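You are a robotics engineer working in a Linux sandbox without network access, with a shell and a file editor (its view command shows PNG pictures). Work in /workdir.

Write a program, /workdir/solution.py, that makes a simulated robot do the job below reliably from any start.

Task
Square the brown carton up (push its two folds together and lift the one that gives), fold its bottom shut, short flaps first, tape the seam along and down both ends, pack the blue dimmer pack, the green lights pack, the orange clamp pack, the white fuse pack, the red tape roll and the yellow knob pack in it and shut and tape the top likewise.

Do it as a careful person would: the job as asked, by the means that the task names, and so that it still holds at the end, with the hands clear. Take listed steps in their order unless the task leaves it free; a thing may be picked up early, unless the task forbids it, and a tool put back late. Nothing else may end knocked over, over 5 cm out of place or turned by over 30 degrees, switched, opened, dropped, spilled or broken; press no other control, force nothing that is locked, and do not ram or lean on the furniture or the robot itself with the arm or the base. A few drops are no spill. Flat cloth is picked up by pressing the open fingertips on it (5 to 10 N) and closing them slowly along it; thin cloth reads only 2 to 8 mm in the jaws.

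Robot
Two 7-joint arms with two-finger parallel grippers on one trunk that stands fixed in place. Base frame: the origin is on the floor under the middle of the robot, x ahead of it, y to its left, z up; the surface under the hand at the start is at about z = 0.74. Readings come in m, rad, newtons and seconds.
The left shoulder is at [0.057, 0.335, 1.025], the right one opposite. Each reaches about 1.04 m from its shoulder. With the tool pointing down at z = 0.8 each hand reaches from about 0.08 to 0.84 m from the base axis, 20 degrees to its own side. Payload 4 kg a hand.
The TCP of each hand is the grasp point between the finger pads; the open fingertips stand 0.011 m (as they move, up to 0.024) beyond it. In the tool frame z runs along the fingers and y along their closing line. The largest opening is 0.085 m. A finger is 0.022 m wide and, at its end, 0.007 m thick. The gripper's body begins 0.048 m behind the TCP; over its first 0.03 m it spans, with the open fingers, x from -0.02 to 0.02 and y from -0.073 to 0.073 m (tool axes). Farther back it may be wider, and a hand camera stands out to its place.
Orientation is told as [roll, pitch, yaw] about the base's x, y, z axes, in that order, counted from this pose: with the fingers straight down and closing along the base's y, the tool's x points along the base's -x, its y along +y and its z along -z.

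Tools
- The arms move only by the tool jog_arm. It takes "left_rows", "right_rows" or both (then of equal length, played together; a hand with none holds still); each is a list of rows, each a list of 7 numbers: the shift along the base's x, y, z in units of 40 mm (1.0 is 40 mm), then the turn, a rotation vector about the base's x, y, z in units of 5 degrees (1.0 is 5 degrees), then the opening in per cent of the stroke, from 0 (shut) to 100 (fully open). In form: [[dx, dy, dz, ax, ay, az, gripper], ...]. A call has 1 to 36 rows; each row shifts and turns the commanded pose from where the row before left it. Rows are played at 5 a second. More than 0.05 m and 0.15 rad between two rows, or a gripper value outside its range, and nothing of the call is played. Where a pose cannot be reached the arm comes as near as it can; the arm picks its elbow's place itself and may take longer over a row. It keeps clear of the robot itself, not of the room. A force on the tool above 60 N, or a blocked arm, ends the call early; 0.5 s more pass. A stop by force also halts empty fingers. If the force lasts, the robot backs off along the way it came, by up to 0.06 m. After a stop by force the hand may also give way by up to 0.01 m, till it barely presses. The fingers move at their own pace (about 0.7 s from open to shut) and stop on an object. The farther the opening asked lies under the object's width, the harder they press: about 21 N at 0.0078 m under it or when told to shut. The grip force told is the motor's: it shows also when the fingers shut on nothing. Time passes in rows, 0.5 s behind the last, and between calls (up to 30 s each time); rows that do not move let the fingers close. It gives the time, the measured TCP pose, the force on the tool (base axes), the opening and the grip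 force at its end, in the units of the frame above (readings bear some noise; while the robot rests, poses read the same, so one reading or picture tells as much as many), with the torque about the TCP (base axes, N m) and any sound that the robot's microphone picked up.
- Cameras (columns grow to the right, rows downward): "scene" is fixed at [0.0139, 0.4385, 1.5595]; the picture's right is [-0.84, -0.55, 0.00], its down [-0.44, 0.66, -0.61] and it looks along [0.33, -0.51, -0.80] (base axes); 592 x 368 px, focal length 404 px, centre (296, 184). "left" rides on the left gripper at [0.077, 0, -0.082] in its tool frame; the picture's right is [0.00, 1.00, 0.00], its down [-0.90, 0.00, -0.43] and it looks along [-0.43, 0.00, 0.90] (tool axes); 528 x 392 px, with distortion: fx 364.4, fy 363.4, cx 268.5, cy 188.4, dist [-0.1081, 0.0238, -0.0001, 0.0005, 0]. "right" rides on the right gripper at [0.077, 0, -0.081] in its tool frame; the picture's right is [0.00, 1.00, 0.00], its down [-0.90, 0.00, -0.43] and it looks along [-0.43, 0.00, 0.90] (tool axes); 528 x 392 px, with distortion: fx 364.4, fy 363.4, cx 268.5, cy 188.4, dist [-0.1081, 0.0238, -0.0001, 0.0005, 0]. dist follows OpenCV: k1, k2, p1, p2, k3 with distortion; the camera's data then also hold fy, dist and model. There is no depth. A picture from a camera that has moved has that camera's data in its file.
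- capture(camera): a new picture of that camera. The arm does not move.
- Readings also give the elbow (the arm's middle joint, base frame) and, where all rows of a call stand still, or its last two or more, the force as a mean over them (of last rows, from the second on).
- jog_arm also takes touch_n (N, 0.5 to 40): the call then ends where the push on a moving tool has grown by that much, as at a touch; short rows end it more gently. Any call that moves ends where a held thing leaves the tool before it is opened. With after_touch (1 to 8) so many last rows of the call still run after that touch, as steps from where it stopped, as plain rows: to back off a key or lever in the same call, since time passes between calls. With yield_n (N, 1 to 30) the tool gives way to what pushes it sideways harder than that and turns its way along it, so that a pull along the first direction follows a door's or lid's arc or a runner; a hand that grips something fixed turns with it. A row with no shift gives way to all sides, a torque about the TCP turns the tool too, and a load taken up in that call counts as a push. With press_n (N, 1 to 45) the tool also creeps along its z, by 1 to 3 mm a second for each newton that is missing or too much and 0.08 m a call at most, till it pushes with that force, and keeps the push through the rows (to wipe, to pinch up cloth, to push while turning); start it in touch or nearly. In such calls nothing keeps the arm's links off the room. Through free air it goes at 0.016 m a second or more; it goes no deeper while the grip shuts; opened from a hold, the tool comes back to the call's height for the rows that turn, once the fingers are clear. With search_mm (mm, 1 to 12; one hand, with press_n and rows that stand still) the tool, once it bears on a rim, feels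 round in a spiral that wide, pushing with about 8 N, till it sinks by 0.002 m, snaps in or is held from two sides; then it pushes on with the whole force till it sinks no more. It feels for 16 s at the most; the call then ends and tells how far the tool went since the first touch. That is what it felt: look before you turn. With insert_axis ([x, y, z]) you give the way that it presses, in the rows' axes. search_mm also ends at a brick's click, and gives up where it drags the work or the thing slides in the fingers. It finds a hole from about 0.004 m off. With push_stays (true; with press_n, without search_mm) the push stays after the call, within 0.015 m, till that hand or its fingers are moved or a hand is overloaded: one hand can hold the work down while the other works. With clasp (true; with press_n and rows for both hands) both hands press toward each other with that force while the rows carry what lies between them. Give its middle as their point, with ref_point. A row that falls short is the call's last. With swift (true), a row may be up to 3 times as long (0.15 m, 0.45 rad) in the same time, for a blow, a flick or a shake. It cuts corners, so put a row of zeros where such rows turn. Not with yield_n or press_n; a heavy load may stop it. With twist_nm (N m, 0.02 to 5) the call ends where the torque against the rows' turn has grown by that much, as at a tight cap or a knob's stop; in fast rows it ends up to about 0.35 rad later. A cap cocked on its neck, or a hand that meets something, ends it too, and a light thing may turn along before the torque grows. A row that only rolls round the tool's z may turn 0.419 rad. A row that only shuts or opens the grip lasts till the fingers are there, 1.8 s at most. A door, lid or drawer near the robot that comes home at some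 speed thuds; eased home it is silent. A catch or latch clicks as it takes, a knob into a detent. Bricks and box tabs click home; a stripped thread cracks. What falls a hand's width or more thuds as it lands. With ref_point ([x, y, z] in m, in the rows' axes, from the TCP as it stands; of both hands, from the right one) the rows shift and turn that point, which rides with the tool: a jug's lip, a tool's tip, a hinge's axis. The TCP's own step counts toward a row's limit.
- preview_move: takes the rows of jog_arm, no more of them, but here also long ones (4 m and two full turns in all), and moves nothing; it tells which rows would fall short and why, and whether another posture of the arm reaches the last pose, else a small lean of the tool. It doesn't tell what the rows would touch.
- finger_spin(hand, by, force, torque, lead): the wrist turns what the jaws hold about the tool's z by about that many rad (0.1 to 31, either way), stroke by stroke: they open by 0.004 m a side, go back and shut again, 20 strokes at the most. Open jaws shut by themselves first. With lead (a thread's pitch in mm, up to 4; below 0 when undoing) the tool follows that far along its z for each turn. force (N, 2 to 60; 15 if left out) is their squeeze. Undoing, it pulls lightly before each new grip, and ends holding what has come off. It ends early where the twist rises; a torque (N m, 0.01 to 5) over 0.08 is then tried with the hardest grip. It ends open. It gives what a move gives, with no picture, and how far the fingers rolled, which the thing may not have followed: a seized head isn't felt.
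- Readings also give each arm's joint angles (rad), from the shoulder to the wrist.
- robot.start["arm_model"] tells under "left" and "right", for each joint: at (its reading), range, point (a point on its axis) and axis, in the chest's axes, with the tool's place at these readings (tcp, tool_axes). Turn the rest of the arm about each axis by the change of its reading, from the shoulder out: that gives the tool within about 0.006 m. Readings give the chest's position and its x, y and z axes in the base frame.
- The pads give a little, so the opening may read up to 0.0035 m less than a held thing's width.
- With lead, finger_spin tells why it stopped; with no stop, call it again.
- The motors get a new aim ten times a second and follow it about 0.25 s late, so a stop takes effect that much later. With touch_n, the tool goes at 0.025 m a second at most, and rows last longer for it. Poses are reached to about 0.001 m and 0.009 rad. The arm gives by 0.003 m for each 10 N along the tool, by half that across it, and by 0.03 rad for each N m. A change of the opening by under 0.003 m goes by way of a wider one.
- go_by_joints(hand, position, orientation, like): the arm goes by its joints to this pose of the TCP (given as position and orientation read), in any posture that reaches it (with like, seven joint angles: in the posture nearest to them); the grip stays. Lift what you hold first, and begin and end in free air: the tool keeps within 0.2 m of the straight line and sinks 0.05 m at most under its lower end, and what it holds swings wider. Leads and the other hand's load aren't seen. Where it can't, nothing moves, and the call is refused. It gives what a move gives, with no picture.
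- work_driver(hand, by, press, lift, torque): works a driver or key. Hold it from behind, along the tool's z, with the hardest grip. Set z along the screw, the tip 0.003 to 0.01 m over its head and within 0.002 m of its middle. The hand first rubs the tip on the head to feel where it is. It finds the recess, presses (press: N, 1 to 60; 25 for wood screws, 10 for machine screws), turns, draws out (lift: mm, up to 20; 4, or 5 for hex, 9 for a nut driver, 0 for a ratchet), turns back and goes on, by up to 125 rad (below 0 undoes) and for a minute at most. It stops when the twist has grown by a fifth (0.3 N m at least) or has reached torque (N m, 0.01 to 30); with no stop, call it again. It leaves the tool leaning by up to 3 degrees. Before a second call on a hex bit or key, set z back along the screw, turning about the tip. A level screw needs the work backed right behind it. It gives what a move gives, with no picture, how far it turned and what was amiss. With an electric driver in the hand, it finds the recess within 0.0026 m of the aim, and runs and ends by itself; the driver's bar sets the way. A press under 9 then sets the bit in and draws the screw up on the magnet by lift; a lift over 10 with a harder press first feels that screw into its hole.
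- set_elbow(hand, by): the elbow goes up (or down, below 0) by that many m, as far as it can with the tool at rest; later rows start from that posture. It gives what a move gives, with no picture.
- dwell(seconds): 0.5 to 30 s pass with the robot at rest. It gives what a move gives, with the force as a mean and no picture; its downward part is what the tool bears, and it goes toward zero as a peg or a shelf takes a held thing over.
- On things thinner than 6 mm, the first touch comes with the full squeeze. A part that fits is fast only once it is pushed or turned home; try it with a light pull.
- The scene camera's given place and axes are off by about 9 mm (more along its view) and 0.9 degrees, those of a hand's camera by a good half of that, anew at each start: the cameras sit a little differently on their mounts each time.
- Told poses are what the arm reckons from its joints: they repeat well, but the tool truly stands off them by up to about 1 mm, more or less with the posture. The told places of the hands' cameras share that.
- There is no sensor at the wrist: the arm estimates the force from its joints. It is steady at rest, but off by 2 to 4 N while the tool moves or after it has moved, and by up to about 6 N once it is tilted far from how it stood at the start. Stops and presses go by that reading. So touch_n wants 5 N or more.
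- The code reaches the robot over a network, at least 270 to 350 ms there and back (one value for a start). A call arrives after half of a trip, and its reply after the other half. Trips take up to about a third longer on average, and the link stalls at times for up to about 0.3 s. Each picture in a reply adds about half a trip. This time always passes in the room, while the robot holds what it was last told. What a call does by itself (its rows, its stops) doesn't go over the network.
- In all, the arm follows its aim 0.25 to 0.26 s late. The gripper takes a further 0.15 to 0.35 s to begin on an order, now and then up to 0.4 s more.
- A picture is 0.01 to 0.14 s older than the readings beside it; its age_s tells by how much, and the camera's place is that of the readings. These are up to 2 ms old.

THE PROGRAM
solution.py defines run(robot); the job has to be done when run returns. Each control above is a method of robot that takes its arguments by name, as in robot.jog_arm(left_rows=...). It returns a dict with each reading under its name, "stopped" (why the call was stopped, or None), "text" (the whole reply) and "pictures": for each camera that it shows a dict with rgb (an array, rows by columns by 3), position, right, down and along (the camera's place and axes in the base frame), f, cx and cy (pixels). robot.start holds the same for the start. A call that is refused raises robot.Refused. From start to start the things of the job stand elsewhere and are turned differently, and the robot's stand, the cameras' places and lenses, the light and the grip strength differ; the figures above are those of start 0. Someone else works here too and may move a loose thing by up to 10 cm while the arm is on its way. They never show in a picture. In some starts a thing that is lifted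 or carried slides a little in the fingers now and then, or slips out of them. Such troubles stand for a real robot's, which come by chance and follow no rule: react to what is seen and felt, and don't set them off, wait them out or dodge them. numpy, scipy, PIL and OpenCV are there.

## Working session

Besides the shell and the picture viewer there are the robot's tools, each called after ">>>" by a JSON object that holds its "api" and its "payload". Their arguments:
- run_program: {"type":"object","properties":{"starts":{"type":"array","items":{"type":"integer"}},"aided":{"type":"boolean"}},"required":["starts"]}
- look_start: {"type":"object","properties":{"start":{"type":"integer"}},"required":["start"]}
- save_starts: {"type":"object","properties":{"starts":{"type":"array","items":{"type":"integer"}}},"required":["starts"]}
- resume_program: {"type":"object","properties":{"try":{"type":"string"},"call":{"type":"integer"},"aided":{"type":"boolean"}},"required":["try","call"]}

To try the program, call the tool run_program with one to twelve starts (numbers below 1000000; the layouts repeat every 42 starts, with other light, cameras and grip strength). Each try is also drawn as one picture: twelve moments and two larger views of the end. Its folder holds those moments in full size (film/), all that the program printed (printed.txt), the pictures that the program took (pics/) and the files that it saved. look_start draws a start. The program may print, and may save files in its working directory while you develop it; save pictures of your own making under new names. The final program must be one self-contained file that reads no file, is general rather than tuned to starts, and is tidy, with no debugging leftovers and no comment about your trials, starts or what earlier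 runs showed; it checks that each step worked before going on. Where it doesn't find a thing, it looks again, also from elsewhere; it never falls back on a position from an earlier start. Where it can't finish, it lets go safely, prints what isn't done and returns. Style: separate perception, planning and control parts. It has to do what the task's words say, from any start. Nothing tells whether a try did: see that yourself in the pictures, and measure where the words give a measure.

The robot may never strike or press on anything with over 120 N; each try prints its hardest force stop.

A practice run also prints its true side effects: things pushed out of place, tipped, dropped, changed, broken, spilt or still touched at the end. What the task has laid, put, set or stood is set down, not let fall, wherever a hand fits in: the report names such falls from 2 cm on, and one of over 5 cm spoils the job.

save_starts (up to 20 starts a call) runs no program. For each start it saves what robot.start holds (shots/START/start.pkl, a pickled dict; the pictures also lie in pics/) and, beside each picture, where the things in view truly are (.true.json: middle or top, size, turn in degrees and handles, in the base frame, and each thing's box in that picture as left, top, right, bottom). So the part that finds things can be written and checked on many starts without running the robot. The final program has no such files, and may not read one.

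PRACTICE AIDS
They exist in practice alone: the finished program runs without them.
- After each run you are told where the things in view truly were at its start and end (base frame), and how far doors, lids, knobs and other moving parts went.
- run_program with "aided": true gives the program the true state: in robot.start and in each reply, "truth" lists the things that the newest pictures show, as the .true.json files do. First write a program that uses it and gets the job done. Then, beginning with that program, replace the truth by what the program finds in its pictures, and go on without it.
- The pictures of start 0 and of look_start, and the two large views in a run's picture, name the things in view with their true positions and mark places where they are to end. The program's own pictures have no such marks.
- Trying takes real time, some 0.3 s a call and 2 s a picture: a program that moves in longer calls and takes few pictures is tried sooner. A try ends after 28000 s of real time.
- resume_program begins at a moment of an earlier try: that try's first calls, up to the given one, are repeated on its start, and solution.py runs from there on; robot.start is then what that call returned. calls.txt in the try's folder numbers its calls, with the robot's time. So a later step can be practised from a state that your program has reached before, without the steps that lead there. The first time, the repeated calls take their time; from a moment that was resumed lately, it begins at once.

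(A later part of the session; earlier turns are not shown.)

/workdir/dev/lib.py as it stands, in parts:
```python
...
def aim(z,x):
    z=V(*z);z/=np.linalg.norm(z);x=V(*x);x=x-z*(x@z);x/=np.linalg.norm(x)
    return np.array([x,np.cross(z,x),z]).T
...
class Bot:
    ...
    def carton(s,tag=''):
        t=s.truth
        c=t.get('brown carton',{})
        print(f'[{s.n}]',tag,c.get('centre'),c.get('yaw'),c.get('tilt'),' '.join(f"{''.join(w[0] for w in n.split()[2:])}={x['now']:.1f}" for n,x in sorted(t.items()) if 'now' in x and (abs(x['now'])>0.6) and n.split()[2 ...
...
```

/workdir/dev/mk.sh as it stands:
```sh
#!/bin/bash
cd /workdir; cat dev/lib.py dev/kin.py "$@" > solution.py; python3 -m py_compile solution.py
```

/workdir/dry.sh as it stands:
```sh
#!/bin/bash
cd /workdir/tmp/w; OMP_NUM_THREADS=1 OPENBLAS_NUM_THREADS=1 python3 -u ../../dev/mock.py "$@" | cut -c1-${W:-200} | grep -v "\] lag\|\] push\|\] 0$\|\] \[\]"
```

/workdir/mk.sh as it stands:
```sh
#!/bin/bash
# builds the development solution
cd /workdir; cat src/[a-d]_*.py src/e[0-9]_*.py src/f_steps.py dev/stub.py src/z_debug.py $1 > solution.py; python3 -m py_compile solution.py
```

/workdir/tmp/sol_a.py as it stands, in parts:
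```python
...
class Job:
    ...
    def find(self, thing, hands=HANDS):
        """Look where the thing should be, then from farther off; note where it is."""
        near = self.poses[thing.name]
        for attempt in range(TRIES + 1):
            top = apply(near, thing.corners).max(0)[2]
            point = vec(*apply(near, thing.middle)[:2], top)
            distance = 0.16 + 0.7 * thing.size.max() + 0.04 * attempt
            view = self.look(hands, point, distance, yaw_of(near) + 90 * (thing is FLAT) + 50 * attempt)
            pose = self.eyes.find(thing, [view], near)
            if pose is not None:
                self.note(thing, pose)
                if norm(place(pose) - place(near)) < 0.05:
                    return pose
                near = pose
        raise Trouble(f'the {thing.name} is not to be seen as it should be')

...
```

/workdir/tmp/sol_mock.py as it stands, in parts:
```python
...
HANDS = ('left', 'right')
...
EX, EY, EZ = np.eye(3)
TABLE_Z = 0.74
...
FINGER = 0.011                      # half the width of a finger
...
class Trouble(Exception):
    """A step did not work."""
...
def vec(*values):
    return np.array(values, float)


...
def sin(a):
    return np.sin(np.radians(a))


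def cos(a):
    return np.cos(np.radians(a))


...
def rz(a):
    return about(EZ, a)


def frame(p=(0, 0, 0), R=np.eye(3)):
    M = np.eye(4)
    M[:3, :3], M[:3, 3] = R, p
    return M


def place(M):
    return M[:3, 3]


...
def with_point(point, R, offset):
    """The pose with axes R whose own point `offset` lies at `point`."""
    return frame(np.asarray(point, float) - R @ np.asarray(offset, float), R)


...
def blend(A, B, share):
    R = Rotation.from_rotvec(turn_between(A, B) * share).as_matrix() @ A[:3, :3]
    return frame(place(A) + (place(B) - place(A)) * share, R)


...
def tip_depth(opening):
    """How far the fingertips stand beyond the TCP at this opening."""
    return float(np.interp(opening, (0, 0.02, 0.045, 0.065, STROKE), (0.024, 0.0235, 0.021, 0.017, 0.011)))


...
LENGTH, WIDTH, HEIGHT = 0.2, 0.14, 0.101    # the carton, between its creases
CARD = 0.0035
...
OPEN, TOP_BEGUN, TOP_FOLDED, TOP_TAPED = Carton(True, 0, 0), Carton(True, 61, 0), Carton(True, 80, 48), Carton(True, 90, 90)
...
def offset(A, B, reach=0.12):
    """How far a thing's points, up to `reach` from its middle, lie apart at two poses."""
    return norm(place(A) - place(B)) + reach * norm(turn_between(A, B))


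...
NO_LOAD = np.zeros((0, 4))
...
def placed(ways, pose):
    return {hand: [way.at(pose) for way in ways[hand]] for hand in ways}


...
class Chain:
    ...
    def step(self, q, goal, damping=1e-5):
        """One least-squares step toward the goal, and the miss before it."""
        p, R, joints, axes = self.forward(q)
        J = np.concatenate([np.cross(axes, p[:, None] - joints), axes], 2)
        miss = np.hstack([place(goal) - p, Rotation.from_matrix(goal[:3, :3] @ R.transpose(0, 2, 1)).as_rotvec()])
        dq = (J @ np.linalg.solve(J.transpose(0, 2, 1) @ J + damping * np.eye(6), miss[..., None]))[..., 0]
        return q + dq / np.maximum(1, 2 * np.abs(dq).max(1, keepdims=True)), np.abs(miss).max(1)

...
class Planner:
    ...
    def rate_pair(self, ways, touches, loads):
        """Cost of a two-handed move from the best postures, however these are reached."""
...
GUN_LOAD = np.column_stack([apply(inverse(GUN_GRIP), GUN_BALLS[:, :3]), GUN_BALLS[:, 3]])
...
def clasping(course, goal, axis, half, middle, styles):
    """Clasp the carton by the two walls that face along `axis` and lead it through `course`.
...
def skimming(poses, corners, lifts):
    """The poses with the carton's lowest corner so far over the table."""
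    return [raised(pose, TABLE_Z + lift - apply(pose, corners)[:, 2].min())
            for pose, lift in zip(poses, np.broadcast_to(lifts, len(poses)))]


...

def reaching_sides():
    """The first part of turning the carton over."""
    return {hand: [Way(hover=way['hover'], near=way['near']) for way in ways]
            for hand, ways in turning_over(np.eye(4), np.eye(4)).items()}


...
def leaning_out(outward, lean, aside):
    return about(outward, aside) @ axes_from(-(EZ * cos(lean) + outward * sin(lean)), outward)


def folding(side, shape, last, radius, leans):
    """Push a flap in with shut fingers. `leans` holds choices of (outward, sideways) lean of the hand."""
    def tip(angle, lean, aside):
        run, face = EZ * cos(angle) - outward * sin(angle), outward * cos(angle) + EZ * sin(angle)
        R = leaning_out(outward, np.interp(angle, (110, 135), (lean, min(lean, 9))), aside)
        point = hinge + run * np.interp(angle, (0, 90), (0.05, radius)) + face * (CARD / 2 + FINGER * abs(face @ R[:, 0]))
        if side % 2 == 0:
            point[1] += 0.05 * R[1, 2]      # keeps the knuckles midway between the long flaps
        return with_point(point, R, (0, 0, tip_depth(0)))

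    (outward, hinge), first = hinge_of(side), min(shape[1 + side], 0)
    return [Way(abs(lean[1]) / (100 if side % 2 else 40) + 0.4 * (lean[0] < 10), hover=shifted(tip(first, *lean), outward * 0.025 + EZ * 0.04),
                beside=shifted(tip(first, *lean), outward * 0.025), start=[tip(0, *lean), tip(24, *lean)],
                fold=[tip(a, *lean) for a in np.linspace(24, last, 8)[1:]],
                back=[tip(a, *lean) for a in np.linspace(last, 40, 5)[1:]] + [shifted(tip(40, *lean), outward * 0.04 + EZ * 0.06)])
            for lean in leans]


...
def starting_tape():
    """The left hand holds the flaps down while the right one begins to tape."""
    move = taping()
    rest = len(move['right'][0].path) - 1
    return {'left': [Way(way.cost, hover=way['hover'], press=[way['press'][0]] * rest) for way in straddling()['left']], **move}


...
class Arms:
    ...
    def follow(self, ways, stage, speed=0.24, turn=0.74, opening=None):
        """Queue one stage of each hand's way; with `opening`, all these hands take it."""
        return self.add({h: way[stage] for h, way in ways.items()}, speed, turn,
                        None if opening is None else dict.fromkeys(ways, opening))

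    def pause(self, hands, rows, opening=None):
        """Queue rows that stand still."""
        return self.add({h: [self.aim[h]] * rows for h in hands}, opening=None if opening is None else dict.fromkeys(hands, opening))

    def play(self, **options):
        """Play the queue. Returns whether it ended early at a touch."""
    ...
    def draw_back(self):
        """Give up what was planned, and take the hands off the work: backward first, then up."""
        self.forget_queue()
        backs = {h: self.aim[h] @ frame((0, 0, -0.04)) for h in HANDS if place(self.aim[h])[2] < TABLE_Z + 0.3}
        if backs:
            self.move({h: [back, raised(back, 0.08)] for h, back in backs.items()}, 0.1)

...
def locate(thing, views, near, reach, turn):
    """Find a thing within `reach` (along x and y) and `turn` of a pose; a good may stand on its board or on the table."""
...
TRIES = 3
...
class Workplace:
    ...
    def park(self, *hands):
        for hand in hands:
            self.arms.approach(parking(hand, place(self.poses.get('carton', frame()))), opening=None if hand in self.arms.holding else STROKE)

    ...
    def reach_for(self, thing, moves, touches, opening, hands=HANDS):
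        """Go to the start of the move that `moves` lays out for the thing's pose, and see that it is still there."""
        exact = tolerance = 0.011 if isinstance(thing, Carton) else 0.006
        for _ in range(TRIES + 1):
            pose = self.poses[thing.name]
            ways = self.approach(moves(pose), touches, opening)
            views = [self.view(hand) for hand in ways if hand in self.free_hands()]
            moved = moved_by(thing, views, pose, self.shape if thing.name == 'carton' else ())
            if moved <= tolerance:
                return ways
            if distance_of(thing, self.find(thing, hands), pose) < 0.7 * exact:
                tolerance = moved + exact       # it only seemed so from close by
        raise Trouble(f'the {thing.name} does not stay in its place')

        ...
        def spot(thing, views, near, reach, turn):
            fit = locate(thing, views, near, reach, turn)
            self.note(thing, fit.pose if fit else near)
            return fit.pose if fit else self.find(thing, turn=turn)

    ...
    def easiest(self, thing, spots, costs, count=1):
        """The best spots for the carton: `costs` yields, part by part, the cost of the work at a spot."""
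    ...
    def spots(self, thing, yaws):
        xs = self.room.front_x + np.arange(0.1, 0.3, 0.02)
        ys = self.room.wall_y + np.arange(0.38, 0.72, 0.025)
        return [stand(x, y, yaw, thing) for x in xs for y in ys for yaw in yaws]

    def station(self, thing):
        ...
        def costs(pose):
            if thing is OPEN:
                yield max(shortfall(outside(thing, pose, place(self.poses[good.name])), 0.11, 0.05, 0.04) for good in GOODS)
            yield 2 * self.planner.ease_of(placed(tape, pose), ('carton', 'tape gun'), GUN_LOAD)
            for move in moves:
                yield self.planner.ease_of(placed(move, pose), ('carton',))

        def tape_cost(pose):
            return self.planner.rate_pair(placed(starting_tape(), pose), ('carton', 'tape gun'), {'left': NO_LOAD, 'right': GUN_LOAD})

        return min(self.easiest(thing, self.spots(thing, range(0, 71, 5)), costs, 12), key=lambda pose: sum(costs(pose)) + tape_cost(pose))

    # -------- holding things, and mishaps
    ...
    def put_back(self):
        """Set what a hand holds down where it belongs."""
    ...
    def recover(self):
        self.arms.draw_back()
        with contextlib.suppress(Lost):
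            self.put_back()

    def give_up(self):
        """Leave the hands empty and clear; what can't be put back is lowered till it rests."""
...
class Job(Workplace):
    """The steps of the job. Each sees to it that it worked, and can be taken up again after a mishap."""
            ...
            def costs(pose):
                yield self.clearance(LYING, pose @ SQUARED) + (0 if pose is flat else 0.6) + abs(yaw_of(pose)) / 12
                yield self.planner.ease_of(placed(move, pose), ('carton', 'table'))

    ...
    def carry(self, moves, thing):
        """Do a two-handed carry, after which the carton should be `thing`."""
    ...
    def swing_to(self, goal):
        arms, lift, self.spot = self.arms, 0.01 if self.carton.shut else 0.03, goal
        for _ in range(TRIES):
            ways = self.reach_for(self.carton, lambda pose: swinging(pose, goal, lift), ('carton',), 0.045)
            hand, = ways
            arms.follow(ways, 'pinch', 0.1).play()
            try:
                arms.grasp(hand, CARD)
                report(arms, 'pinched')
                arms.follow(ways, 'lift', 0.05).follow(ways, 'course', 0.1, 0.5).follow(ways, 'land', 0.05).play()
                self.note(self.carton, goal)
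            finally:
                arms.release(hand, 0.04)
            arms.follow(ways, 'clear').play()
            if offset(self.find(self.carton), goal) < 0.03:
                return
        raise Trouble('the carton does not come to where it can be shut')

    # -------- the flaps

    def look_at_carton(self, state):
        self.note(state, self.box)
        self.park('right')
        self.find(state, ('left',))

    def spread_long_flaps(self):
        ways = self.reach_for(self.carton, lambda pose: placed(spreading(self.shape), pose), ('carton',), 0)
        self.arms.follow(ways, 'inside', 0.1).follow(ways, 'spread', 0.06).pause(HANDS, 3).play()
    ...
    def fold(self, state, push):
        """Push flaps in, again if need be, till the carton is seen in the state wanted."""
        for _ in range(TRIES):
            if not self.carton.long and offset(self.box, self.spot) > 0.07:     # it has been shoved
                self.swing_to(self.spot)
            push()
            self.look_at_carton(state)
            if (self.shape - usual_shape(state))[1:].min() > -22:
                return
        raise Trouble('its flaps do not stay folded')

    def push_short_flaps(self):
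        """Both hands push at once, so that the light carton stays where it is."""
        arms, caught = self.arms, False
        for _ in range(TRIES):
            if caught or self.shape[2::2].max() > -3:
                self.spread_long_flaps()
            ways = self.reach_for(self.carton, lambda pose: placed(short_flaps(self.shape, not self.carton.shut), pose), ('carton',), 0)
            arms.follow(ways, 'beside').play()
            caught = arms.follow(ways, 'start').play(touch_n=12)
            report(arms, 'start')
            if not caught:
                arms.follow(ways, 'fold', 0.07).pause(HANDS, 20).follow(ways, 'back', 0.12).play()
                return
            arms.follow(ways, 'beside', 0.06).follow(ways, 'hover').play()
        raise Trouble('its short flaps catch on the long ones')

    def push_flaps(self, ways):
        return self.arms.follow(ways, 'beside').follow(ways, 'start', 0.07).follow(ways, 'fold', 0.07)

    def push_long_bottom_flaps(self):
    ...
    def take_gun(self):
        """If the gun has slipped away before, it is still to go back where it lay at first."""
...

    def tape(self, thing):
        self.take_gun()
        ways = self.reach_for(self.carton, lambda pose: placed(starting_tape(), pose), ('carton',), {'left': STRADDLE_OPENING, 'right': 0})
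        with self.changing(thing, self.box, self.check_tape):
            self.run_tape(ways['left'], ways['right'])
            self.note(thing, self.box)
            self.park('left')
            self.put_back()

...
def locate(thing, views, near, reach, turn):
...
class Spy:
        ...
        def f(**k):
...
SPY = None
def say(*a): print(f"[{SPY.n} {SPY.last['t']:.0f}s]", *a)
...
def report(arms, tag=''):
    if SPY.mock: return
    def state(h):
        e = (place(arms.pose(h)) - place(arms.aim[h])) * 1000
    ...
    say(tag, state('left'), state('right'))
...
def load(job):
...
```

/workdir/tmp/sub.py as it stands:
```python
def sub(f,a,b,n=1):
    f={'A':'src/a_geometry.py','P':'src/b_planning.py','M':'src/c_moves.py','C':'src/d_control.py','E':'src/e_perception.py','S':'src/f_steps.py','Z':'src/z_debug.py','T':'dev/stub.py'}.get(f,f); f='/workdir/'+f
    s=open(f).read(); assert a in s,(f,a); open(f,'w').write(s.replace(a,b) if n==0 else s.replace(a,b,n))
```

```bash
cd /workdir/tmp && cat > ed10.py <<'EOF'
from sub import sub
sub('M', '''    """Push a flap in with shut fingers. `leans` holds choices of (outward, sideways) lean of the hand."""
    def tip(angle, lean, aside):
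        run, face = EZ * cos(angle) - outward * sin(angle), outward * cos(angle) + EZ * sin(angle)
        R = leaning_out(outward, np.interp(angle, (110, 135), (lean, min(lean, 9))), aside)
        point = hinge + run * np.interp(angle, (0, 90), (0.05, radius)) + face * (CARD / 2 + FINGER * abs(face @ R[:, 0]))
        if side % 2 == 0:
            point[1] += 0.05 * R[1, 2]      # keeps the knuckles midway between the long flaps
        return with_point(point, R, (0, 0, tip_depth(0)))
''', '''    """Push a flap in with shut fingers. `leans` holds choices of (outward, sideways) lean of the hand."""
    def tip(angle, lean, aside):
        run, face = EZ * cos(angle) - outward * sin(angle), outward * cos(angle) + EZ * sin(angle)
        point = hinge + run * np.interp(angle, (0, 90), (0.05, radius))
        if side % 2 == 0:
            aside *= np.interp(angle, (24, 90), (1, 0.3))           # the knuckles have to pass between the long flaps
            point[1] += outward[0] * 0.001 * np.clip(shape[0], -8, 8)   # off the middle, the push squares a sheared carton
        R = leaning_out(outward, np.interp(angle, (110, 135), (lean, min(lean, 9))), aside)
        return with_point(point + face * (CARD / 2 + FINGER * abs(face @ R[:, 0])), R, (0, 0, tip_depth(0)))
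''')
sub('M', '''def reaching_sides():''', '''def shifting(thing, start, goal):
    """Clasp the carton by its long walls and set it down close by."""
    poses = skimming([blend(start, goal, share) for share in np.linspace(0, 1, 5)], thing.corners, 0.006)
    styles = [(EZ, side, slant) for side, slant in ((1, 33), (1, 47), (1, 60), (-1, 60))]
    return clasping([start] + poses + [goal], goal, EY, WIDTH / 2 + CARD, vec(0, 0, 0), styles)


def reaching_sides():''')
sub('S', '''        def tape_cost(pose):
            return self.planner.rate_pair(placed(starting_tape(), pose), ('carton', 'tape gun'), {'left': NO_LOAD, 'right': GUN_LOAD})

        return min(self.easiest(thing, self.spots(thing, range(0, 71, 5)), costs, 12), key=lambda pose: sum(costs(pose)) + tape_cost(pose))
''', '''        return min(self.easiest(thing, self.spots(thing, range(0, 71, 5)), costs, 12), key=lambda pose: sum(costs(pose)) + self.tape_cost(pose))

    def tape_cost(self, pose):
        return self.planner.rate_pair(placed(starting_tape(), pose), ('carton', 'tape gun'), {'left': NO_LOAD, 'right': GUN_LOAD})
''')
sub('S', '''        arms, lift, self.spot = self.arms, 0.01 if self.carton.shut else 0.03, goal
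        for _ in range(TRIES):
''', '''        arms, lift, self.spot = self.arms, 0.01 if self.carton.shut else 0.03, goal
        for _ in range(TRIES):
            self.park(*(hand for hand in HANDS if place(arms.aim[hand])[2] < TABLE_Z + self.carton.size[2] + 0.07))
''')
sub('S', '''    # -------- the flaps
''', '''    def bring_back(self):
        """Return a carton that has been shoved to its spot."""
        if self.carton.long:
            self.carry(lambda pose: shifting(self.carton, pose, self.spot), self.carton)
        else:
            self.swing_to(self.spot)

    # -------- the flaps
''')
sub('S', '''            if not self.carton.long and offset(self.box, self.spot) > 0.07:     # it has been shoved
                self.swing_to(self.spot)
''', '''            if offset(self.box, self.spot) > 0.06:
                self.bring_back()
''')
sub('S', '''            if not caught:
                arms.follow(ways, 'fold', 0.07).pause(HANDS, 20).follow(ways, 'back', 0.12).play()
                return
''', '''            if not caught:
                stuck = arms.follow(ways, 'fold').play(touch_n=30)
                report(arms, 'stuck' if stuck else 'folded')
                arms.pause(HANDS, 34).play()        # a crease sets with time
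                return arms.draw_back() if stuck else arms.follow(ways, 'back', 0.12).play()
''')
sub('S', '''        return self.arms.follow(ways, 'beside').follow(ways, 'start', 0.07).follow(ways, 'fold', 0.07)
''', '''        self.arms.follow(ways, 'beside').follow(ways, 'start', 0.07).play()
        if self.arms.follow(ways, 'fold').play(touch_n=30):
            raise Trouble('a long flap is jammed')
        return self.arms
''')
sub('S', '''    def tape(self, thing):
        self.take_gun()
''', '''    def tape(self, thing):
        if self.tape_cost(self.box) > self.tape_cost(self.spot) + 6:
            self.bring_back()
        self.take_gun()
''')
sub('S', '''        for _ in range(TRIES + 1):
            try:
                return step()
            except Trouble as trouble:
                print(f'Trying again to {name}: {trouble}.')
                say('TROUBLE', [f.name for f in traceback.extract_tb(trouble.__traceback__)][1:])
                report(self.arms)
                self.recover()
        return step()
''', '''        for attempt in range(TRIES + 1):
            try:
                if attempt:
                    self.recover()
                return step()
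            except Trouble as trouble:
                print(f'Trying again to {name}: {trouble}.')
                say('TROUBLE', [f.name for f in traceback.extract_tb(trouble.__traceback__)][1:])
                report(self.arms)
        self.recover()
        return step()
''')
sub('S', '''        self.arms.draw_back()
        with contextlib.suppress(Lost):
            self.put_back()
''', '''        with contextlib.suppress(Lost):
            self.arms.draw_back()
            self.put_back()
''')
EOF
python3 ed10.py && cd .. && ./mk.sh && grep -n "touch_n" src/*.py
```

```text
src/d_control.py:103:            if 'touch_n' in options and 'as much as was asked' in stop:
src/f_steps.py:231:        if self.arms.follow(ways, 'grip', 0.05).play(touch_n=12):
src/f_steps.py:264:                self.arms.move({hand: raised(aim, TABLE_Z - place(aim)[2])}, 0.05, touch_n=8)
src/f_steps.py:439:            caught = arms.follow(ways, 'start').play(touch_n=12)
src/f_steps.py:442:                stuck = arms.follow(ways, 'fold').play(touch_n=30)
src/f_steps.py:451:        if self.arms.follow(ways, 'fold').play(touch_n=30):
src/f_steps.py:593:        arms.move({hand: raised(way['put'][0], -depth)}, 0.05, touch_n=10)
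```

```bash
cd /workdir/tmp && python3 - <<'EOF'
from sub import sub
sub('S','''            rival = locate(before, [self.sight], was, (0.115, 0.115), 25)''','''            rival = before is not thing and locate(before, [self.sight], was, (0.115, 0.115), 25)''')
EOF
cd .. && ./mk.sh && rm hook.txt && echo 5 > last.txt && echo /workdir/runs/064_start92/ck_5.pkl > resume.txt; python3 -c "
import pickle,numpy as np
for f in ('064_start92/ck_5','064_start91/ck_16'):
    d=pickle.load(open('/workdir/runs/'+f+'.pkl','rb')); print(d['n'],d['spot'][:3,3],d['poses']['carton'][:3,3])"
```

```text
102 [ 0.43   -0.094   0.8605] [ 0.45242857 -0.09941429  0.8605    ]
320 [ 0.402  -0.238   0.7925] [ 0.39746667 -0.2404      0.7925    ]
```

>>> {"api": "resume_program", "payload": {"try": "064_start92", "call": 102, "aided": true}}

```text
start 92: the program ran to its end; ended at 472 s after 57 calls; force stops 1, the hardest at 66 N; side effects: none; picture: runs/071_start92/film.png
truly, at the start (base frame, m): blue dimmer pack middle [0.454, 0.163, 0.771], turned -170.0 degrees; brown carton inside top [0.348, -0.145, 0.813], turned -71.0 degrees; green lights pack middle [0.349, 0.149, 0.771], turned -174.0 degrees; orange clamp pack middle [0.44, 0.262, 0.766], turned -175.0 degrees; white fuse pack middle [0.335, 0.248, 0.762], turned -168.0 degrees; red tape roll middle [0.427, 0.359, 0.76], turned -172.0 degrees; yellow knob pack middle [0.322, 0.345, 0.765], turned -176.0 degrees; blue t-shirt middle [0.702, 0.384, 0.788], its own corners (two of the hem, then the upper outer ends) [[0.694, 0.478, 0.748], [0.721, 0.373, 0.746], [0.573, 0.464, 0.756], [0.762, 0.453, 0.745]], the middle of its top edge [0.67, 0.273, 0.748], 12% lying open; grey laundry basket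 middle [0.68, 0.375, 0.785], turned -180.0 degrees; goods board middle [0.389, 0.255, 0.745], turned -172.0 degrees; brown carton left wall middle [0.381, -0.102, 0.748], turned to 2.0 degrees (shut 90.0, open 0.0); brown carton left top flap middle [0.458, -0.075, 0.748], turned to 0.0 degrees (shut 90.0, open 0.0); brown carton back wall middle [0.436, -0.263, 0.751], turned to 178.0 degrees (shut 90.0, open 0.0); brown carton front top flap middle [0.472, -0.102, 0.742], turned to 0.0 degrees (shut 90.0, open 0.0); brown carton back top flap middle [0.518, -0.234, 0.751], turned to 0.0 degrees (shut 90.0, open 0.0); brown carton left bottom flap middle [0.303, -0.129, 0.748], turned to 0.0 degrees (shut 90.0, open 0.0)
truly, at the end (base frame, m): brown carton middle [0.384, -0.039, 0.861], turned -140.0 degrees; blue dimmer pack middle [0.454, 0.163, 0.771], turned -170.0 degrees; brown carton inside top [0.43, -0.094, 0.906], turned -140.0 degrees; green lights pack middle [0.349, 0.149, 0.771], turned -174.0 degrees; orange clamp pack middle [0.44, 0.262, 0.766], turned -175.0 degrees; white fuse pack middle [0.335, 0.248, 0.762], turned -168.0 degrees; red tape roll middle [0.427, 0.359, 0.76], turned -172.0 degrees; yellow knob pack middle [0.322, 0.345, 0.765], turned -176.0 degrees; brown carton right bottom flap middle [0.379, -0.136, 0.908], turned to 90.3 degrees (shut 90.0, open 0.0); brown carton right wall middle [0.352, -0.159, 0.861], turned to 89.9 degrees (shut 90.0, open 0.0); brown carton back bottom flap middle [0.453, -0.122, 0.912], turned to 90.1 degrees (shut 90.0, open 0.0); brown carton front bottom flap middle [0.407, -0.066, 0.912], turned to 90.4 degrees (shut 90.0, open 0.0); brown carton left bottom flap middle [0.481, -0.052, 0.908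], turned to 90.0 degrees (shut 90.0, open 0.0); brown carton left wall middle [0.509, -0.029, 0.861], turned to 89.9 degrees (shut 90.0, open 0.0); brown carton back wall middle [0.476, -0.15, 0.861], turned to 90.1 degrees (shut 90.0, open 0.0); brown carton right top flap middle [0.352, -0.159, 0.779], turned to 0.1 degrees (shut 90.0, open 0.0)
truly, parts that move: brown carton left wall turns from 90 (shut) to 0 (open) degrees: 2 at the start, 2 to 135 on the way, 89.9 at the end; brown carton left top flap turns from 90 (shut) to 0 (open) degrees: 0 at the start, 0 to 0 on the way, -0 at the end; brown carton back wall turns from 90 (shut) to 0 (open) degrees: 178 at the start, 45 to 178 on the way, 90.1 at the end; brown carton front top flap turns from 90 (shut) to 0 (open) degrees: 0 at the start, -0.8 to 1.4 on the way, 0.5 at the end; brown carton back top flap turns from 90 (shut) to 0 (open) degrees: 0 at the start, -0.5 to 1.7 on the way, 1.3 at the end; brown carton left bottom flap turns from 90 (shut) to 0 (open) degrees: 0 at the start, 0 to 90.1 on the way, 90 at the end; brown carton front bottom flap turns from 90 (shut) to 0 (open) degrees: 0 at the start, -22.7 to 90.4 on the way, 90.4 at the end; brown carton back bottom flap turns from 90 (shut) to 0 (open) degrees: 0 at the start, -20.2 to 90.3 on the way, 90.1 at the end
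```

```bash
cd /workdir && cut -c1-200 runs/$(ls -t runs | head -1)/out.txt
```

```text
/workdir/runs/064_start92/ck_5.pkl 322.4
[102 322s] STEP 5 tape the bottom call 102 cpu 1 real 476
[106 333s] clasped L F[-5.  9.  3.] e[-2.  4. -1.] w60.4 R F[  5. -11.   1.] e[ 4. -7. -0.] w60.7
[107 335s] landed L F[-6.  7.  2.] e[-3.  3. -1.] w60.4 R F[ 7. -9.  2.] e[ 5. -6.  1.] w60.7
[110 341s] find BOTTOM_FOLDED l [ 0.431 -0.095] 40 off 2 e0.48 c0.87 s1.00 [ 0 88 44 91 48] err [ 0.6 -0.6  0.  -0.1] 
[112 346s] find GUN r [ 0.614 -0.539] 17 off 3 e0.54 c0.91 s1.00 err [0.7 1.1 0.  0.2] 
[117 357s] gripped L F[-0.  0. -1.] e[-0. -0. -1.] w84.8 R F[-0.  2.  0.] e[-0. -0. -0.] w22.1
[120 364s] lifted L F[ 0. -0. -1.] e[-0. -0. -1.] w84.8 R F[ 1.  1. -4.] e[ 0.  0. -0.] w22.1
[130 390s] GRIP [ 1.  0. -1.] 1.6 0
[131 395s] straddled L F[ 1.  3. 15.] e[ 1. -1. 10.] w72.0 R F[ 1. -1. -4.] e[-0.  0.  0.] w22.1
[133 400s] lag 0.0113 0.0
[134 401s] lag 0.0096 -0.0018
[134 401s] far L F[-0.  2. 15.] e[-0. -2.  9.] w72.0 R F[ 4.  3. -4.] e[2. 2. 2.] w22.1
[135 406s] half L F[ 0.  1. 15.] e[ 0. -1.  9.] w72.0 R F[ 1. -2.  3.] e[-0.  1.  4.] w22.1
  [136] TEXT ['stopped in row 3 (left hand): the held thing left the tool; the commanded pose is now the measured one']
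[138 417s] along L F[-1.  0. -0.] e[ 1.  1. -1.] w70.3 R F[2. 1. 4.] e[ 0. -0.  3.] w22.1
[141 424s] steadied L F[ 0.  2. 22.] e[ 0. -2. 13.] w40.0 R F[ 2. -1.  5.] e[ 1. -1.  3.] w22.1
[143 430s] lag 0.006 0.0
[143 430s] near L F[ 1.  2. 22.] e[ 1. -2. 13.] w40.0 R F[-5. -4. -2.] e[-2. -2. -1.] w22.1
[144 432s] leg L F[ 1.  2. 22.] e[ 1. -2. 13.] w40.0 R F[-5. -5. -2.] e[-1. -2. -0.] w22.1
[144 432s] HEARD rrrrrrrrrrrr
  [145] TEXT ['heard: snap']
[145 435s] cut L F[ 0.  2. 22.] e[ 1. -2. 13.] w40.0 R F[-6. -6. -3.] e[-3. -2.  0.] w22.3
  [146] TEXT ['stopped in row 10 (left hand): the held thing left the tool; the commanded pose is now the measured one']
[147 439s] HEARD ['snap']
[148 439s] GRIP [ 1.  0. -2.] 3.7 0
[155 460s] find BOTTOM_TAPED l [ 0.43  -0.095] 40 off 1 e0.52 c0.76 s1.00 [ 0 90 90 90 90] err [ 0.2 -0.1  0.   0.2] 
[155 460s] SEAM 1.00
[157 463s] LEG 1 0.062
[159 471s] LEG -1 0.062
[159 471s] DONE
```

```bash
cd /workdir && rm -f last.txt hook.txt && cat > dev/shove.py <<'EOF'
_tape = Job.tape
def _shoved_tape(self, thing):
    if thing is TOP_TAPED and not hasattr(self, 'shoved') and int(abs(SPY.start['left_position'][0]) * 1e4 + 0.5) % 3 == 0:
        self.shoved = True; spot = self.spot; say('SHOVE')
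        self.spot = frame((0.015, -0.02, 0)) @ spot @ frame(R=rz(-10)); self.bring_back(); self.spot = spot; self.bring_back()
    _tape(self, thing)
Job.tape = _shoved_tape
EOF
./mk.sh dev/shove.py && cat dig.sh && (timeout 200 ./dry.sh 12 | tail -30 | cut -c1-160)
```

```text
#!/bin/bash
# digest of runs: ./dig.sh 052 [pattern]
for d in /workdir/runs/$1*; do echo "== $(basename $d)"; grep -E "TROUBLE|Trying|cut short|FAILED|NOT |moved|TEXT|REFUSED|DONE|cost 100${2:+|$2}" $d/out.txt | cut -c1-${W:-190}; done
[40 87s]   spot station 2.2s [ 0.468 -0.119] 30 1.1 [1.6 0.4 0.  0.  0.  0. ]
[40 87s]   spot stand_up 3.1s [ 0.468 -0.119] 85 0.0 [0.5 0.2]
[61 132s] STEP 3 fold the short bottom flaps call 61 cpu 16 real 16
  MOCK right miss 0.020 margin 0.31
[83 182s] STEP 4 fold the long bottom flaps call 83 cpu 21 real 20
  MOCK left miss 0.032 margin 0.41
[94 210s] STEP 5 tape the bottom call 94 cpu 22 real 22
[128 287s] HEARD 
[131 296s] HEARD []
[144 325s] STEP 6 put the tape gun aside call 144 cpu 25 real 25
[144 325s] STEP 7 turn the carton over call 144 cpu 25 real 25
[144 325s]   spot turn_over 7.2s [ 0.508 -0.144] -5 0.0 [0.1 0.4]
  MOCK left miss 0.023 margin 0.30
[154 354s]   spot station 3.5s [ 0.488 -0.144] 25 0.3 [0.  0.  0.5 0.  0.  0.  0. ]
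[155 357s]   plan turn_over swing_to 2.0s cost 2.5 [('r', '0.3', 4, 1, 0)]
[173 397s] STEP 8 pack the blue dimmer pack call 173 cpu 53 real 53
[184 419s] STEP 9 pack the green lights pack call 184 cpu 53 real 53
[195 440s] STEP 10 pack the orange clamp pack call 195 cpu 55 real 54
[206 460s] STEP 11 pack the white fuse pack call 206 cpu 55 real 54
[217 481s] STEP 12 pack the red tape roll call 217 cpu 55 real 54
[228 499s] STEP 13 pack the yellow knob pack call 228 cpu 55 real 55
[239 520s] STEP 14 fold the short top flaps call 239 cpu 55 real 55
[258 567s] STEP 15 fold the long top flaps call 258 cpu 57 real 57
[273 606s] STEP 16 tape the top call 273 cpu 58 real 58
[273 606s] SHOVE
[321 715s] HEARD 
[324 723s] HEARD []
[337 751s] STEP 17 put the tape gun back call 337 cpu 62 real 62
[337 751s] STEP 18 take the hands away call 337 cpu 62 real 62
[339 760s] DONE
```

```bash
cd /workdir && sed -i "s/follow(ways, 'fold').play(touch_n=30)/follow(ways, 'fold', 0.04).play(touch_n=30)/" src/f_steps.py && grep -n "'fold'" src/f_steps.py && ./mk.sh dev/shove.py
```

```text
442:                stuck = arms.follow(ways, 'fold', 0.04).play(touch_n=30)
451:        if self.arms.follow(ways, 'fold', 0.04).play(touch_n=30):
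```

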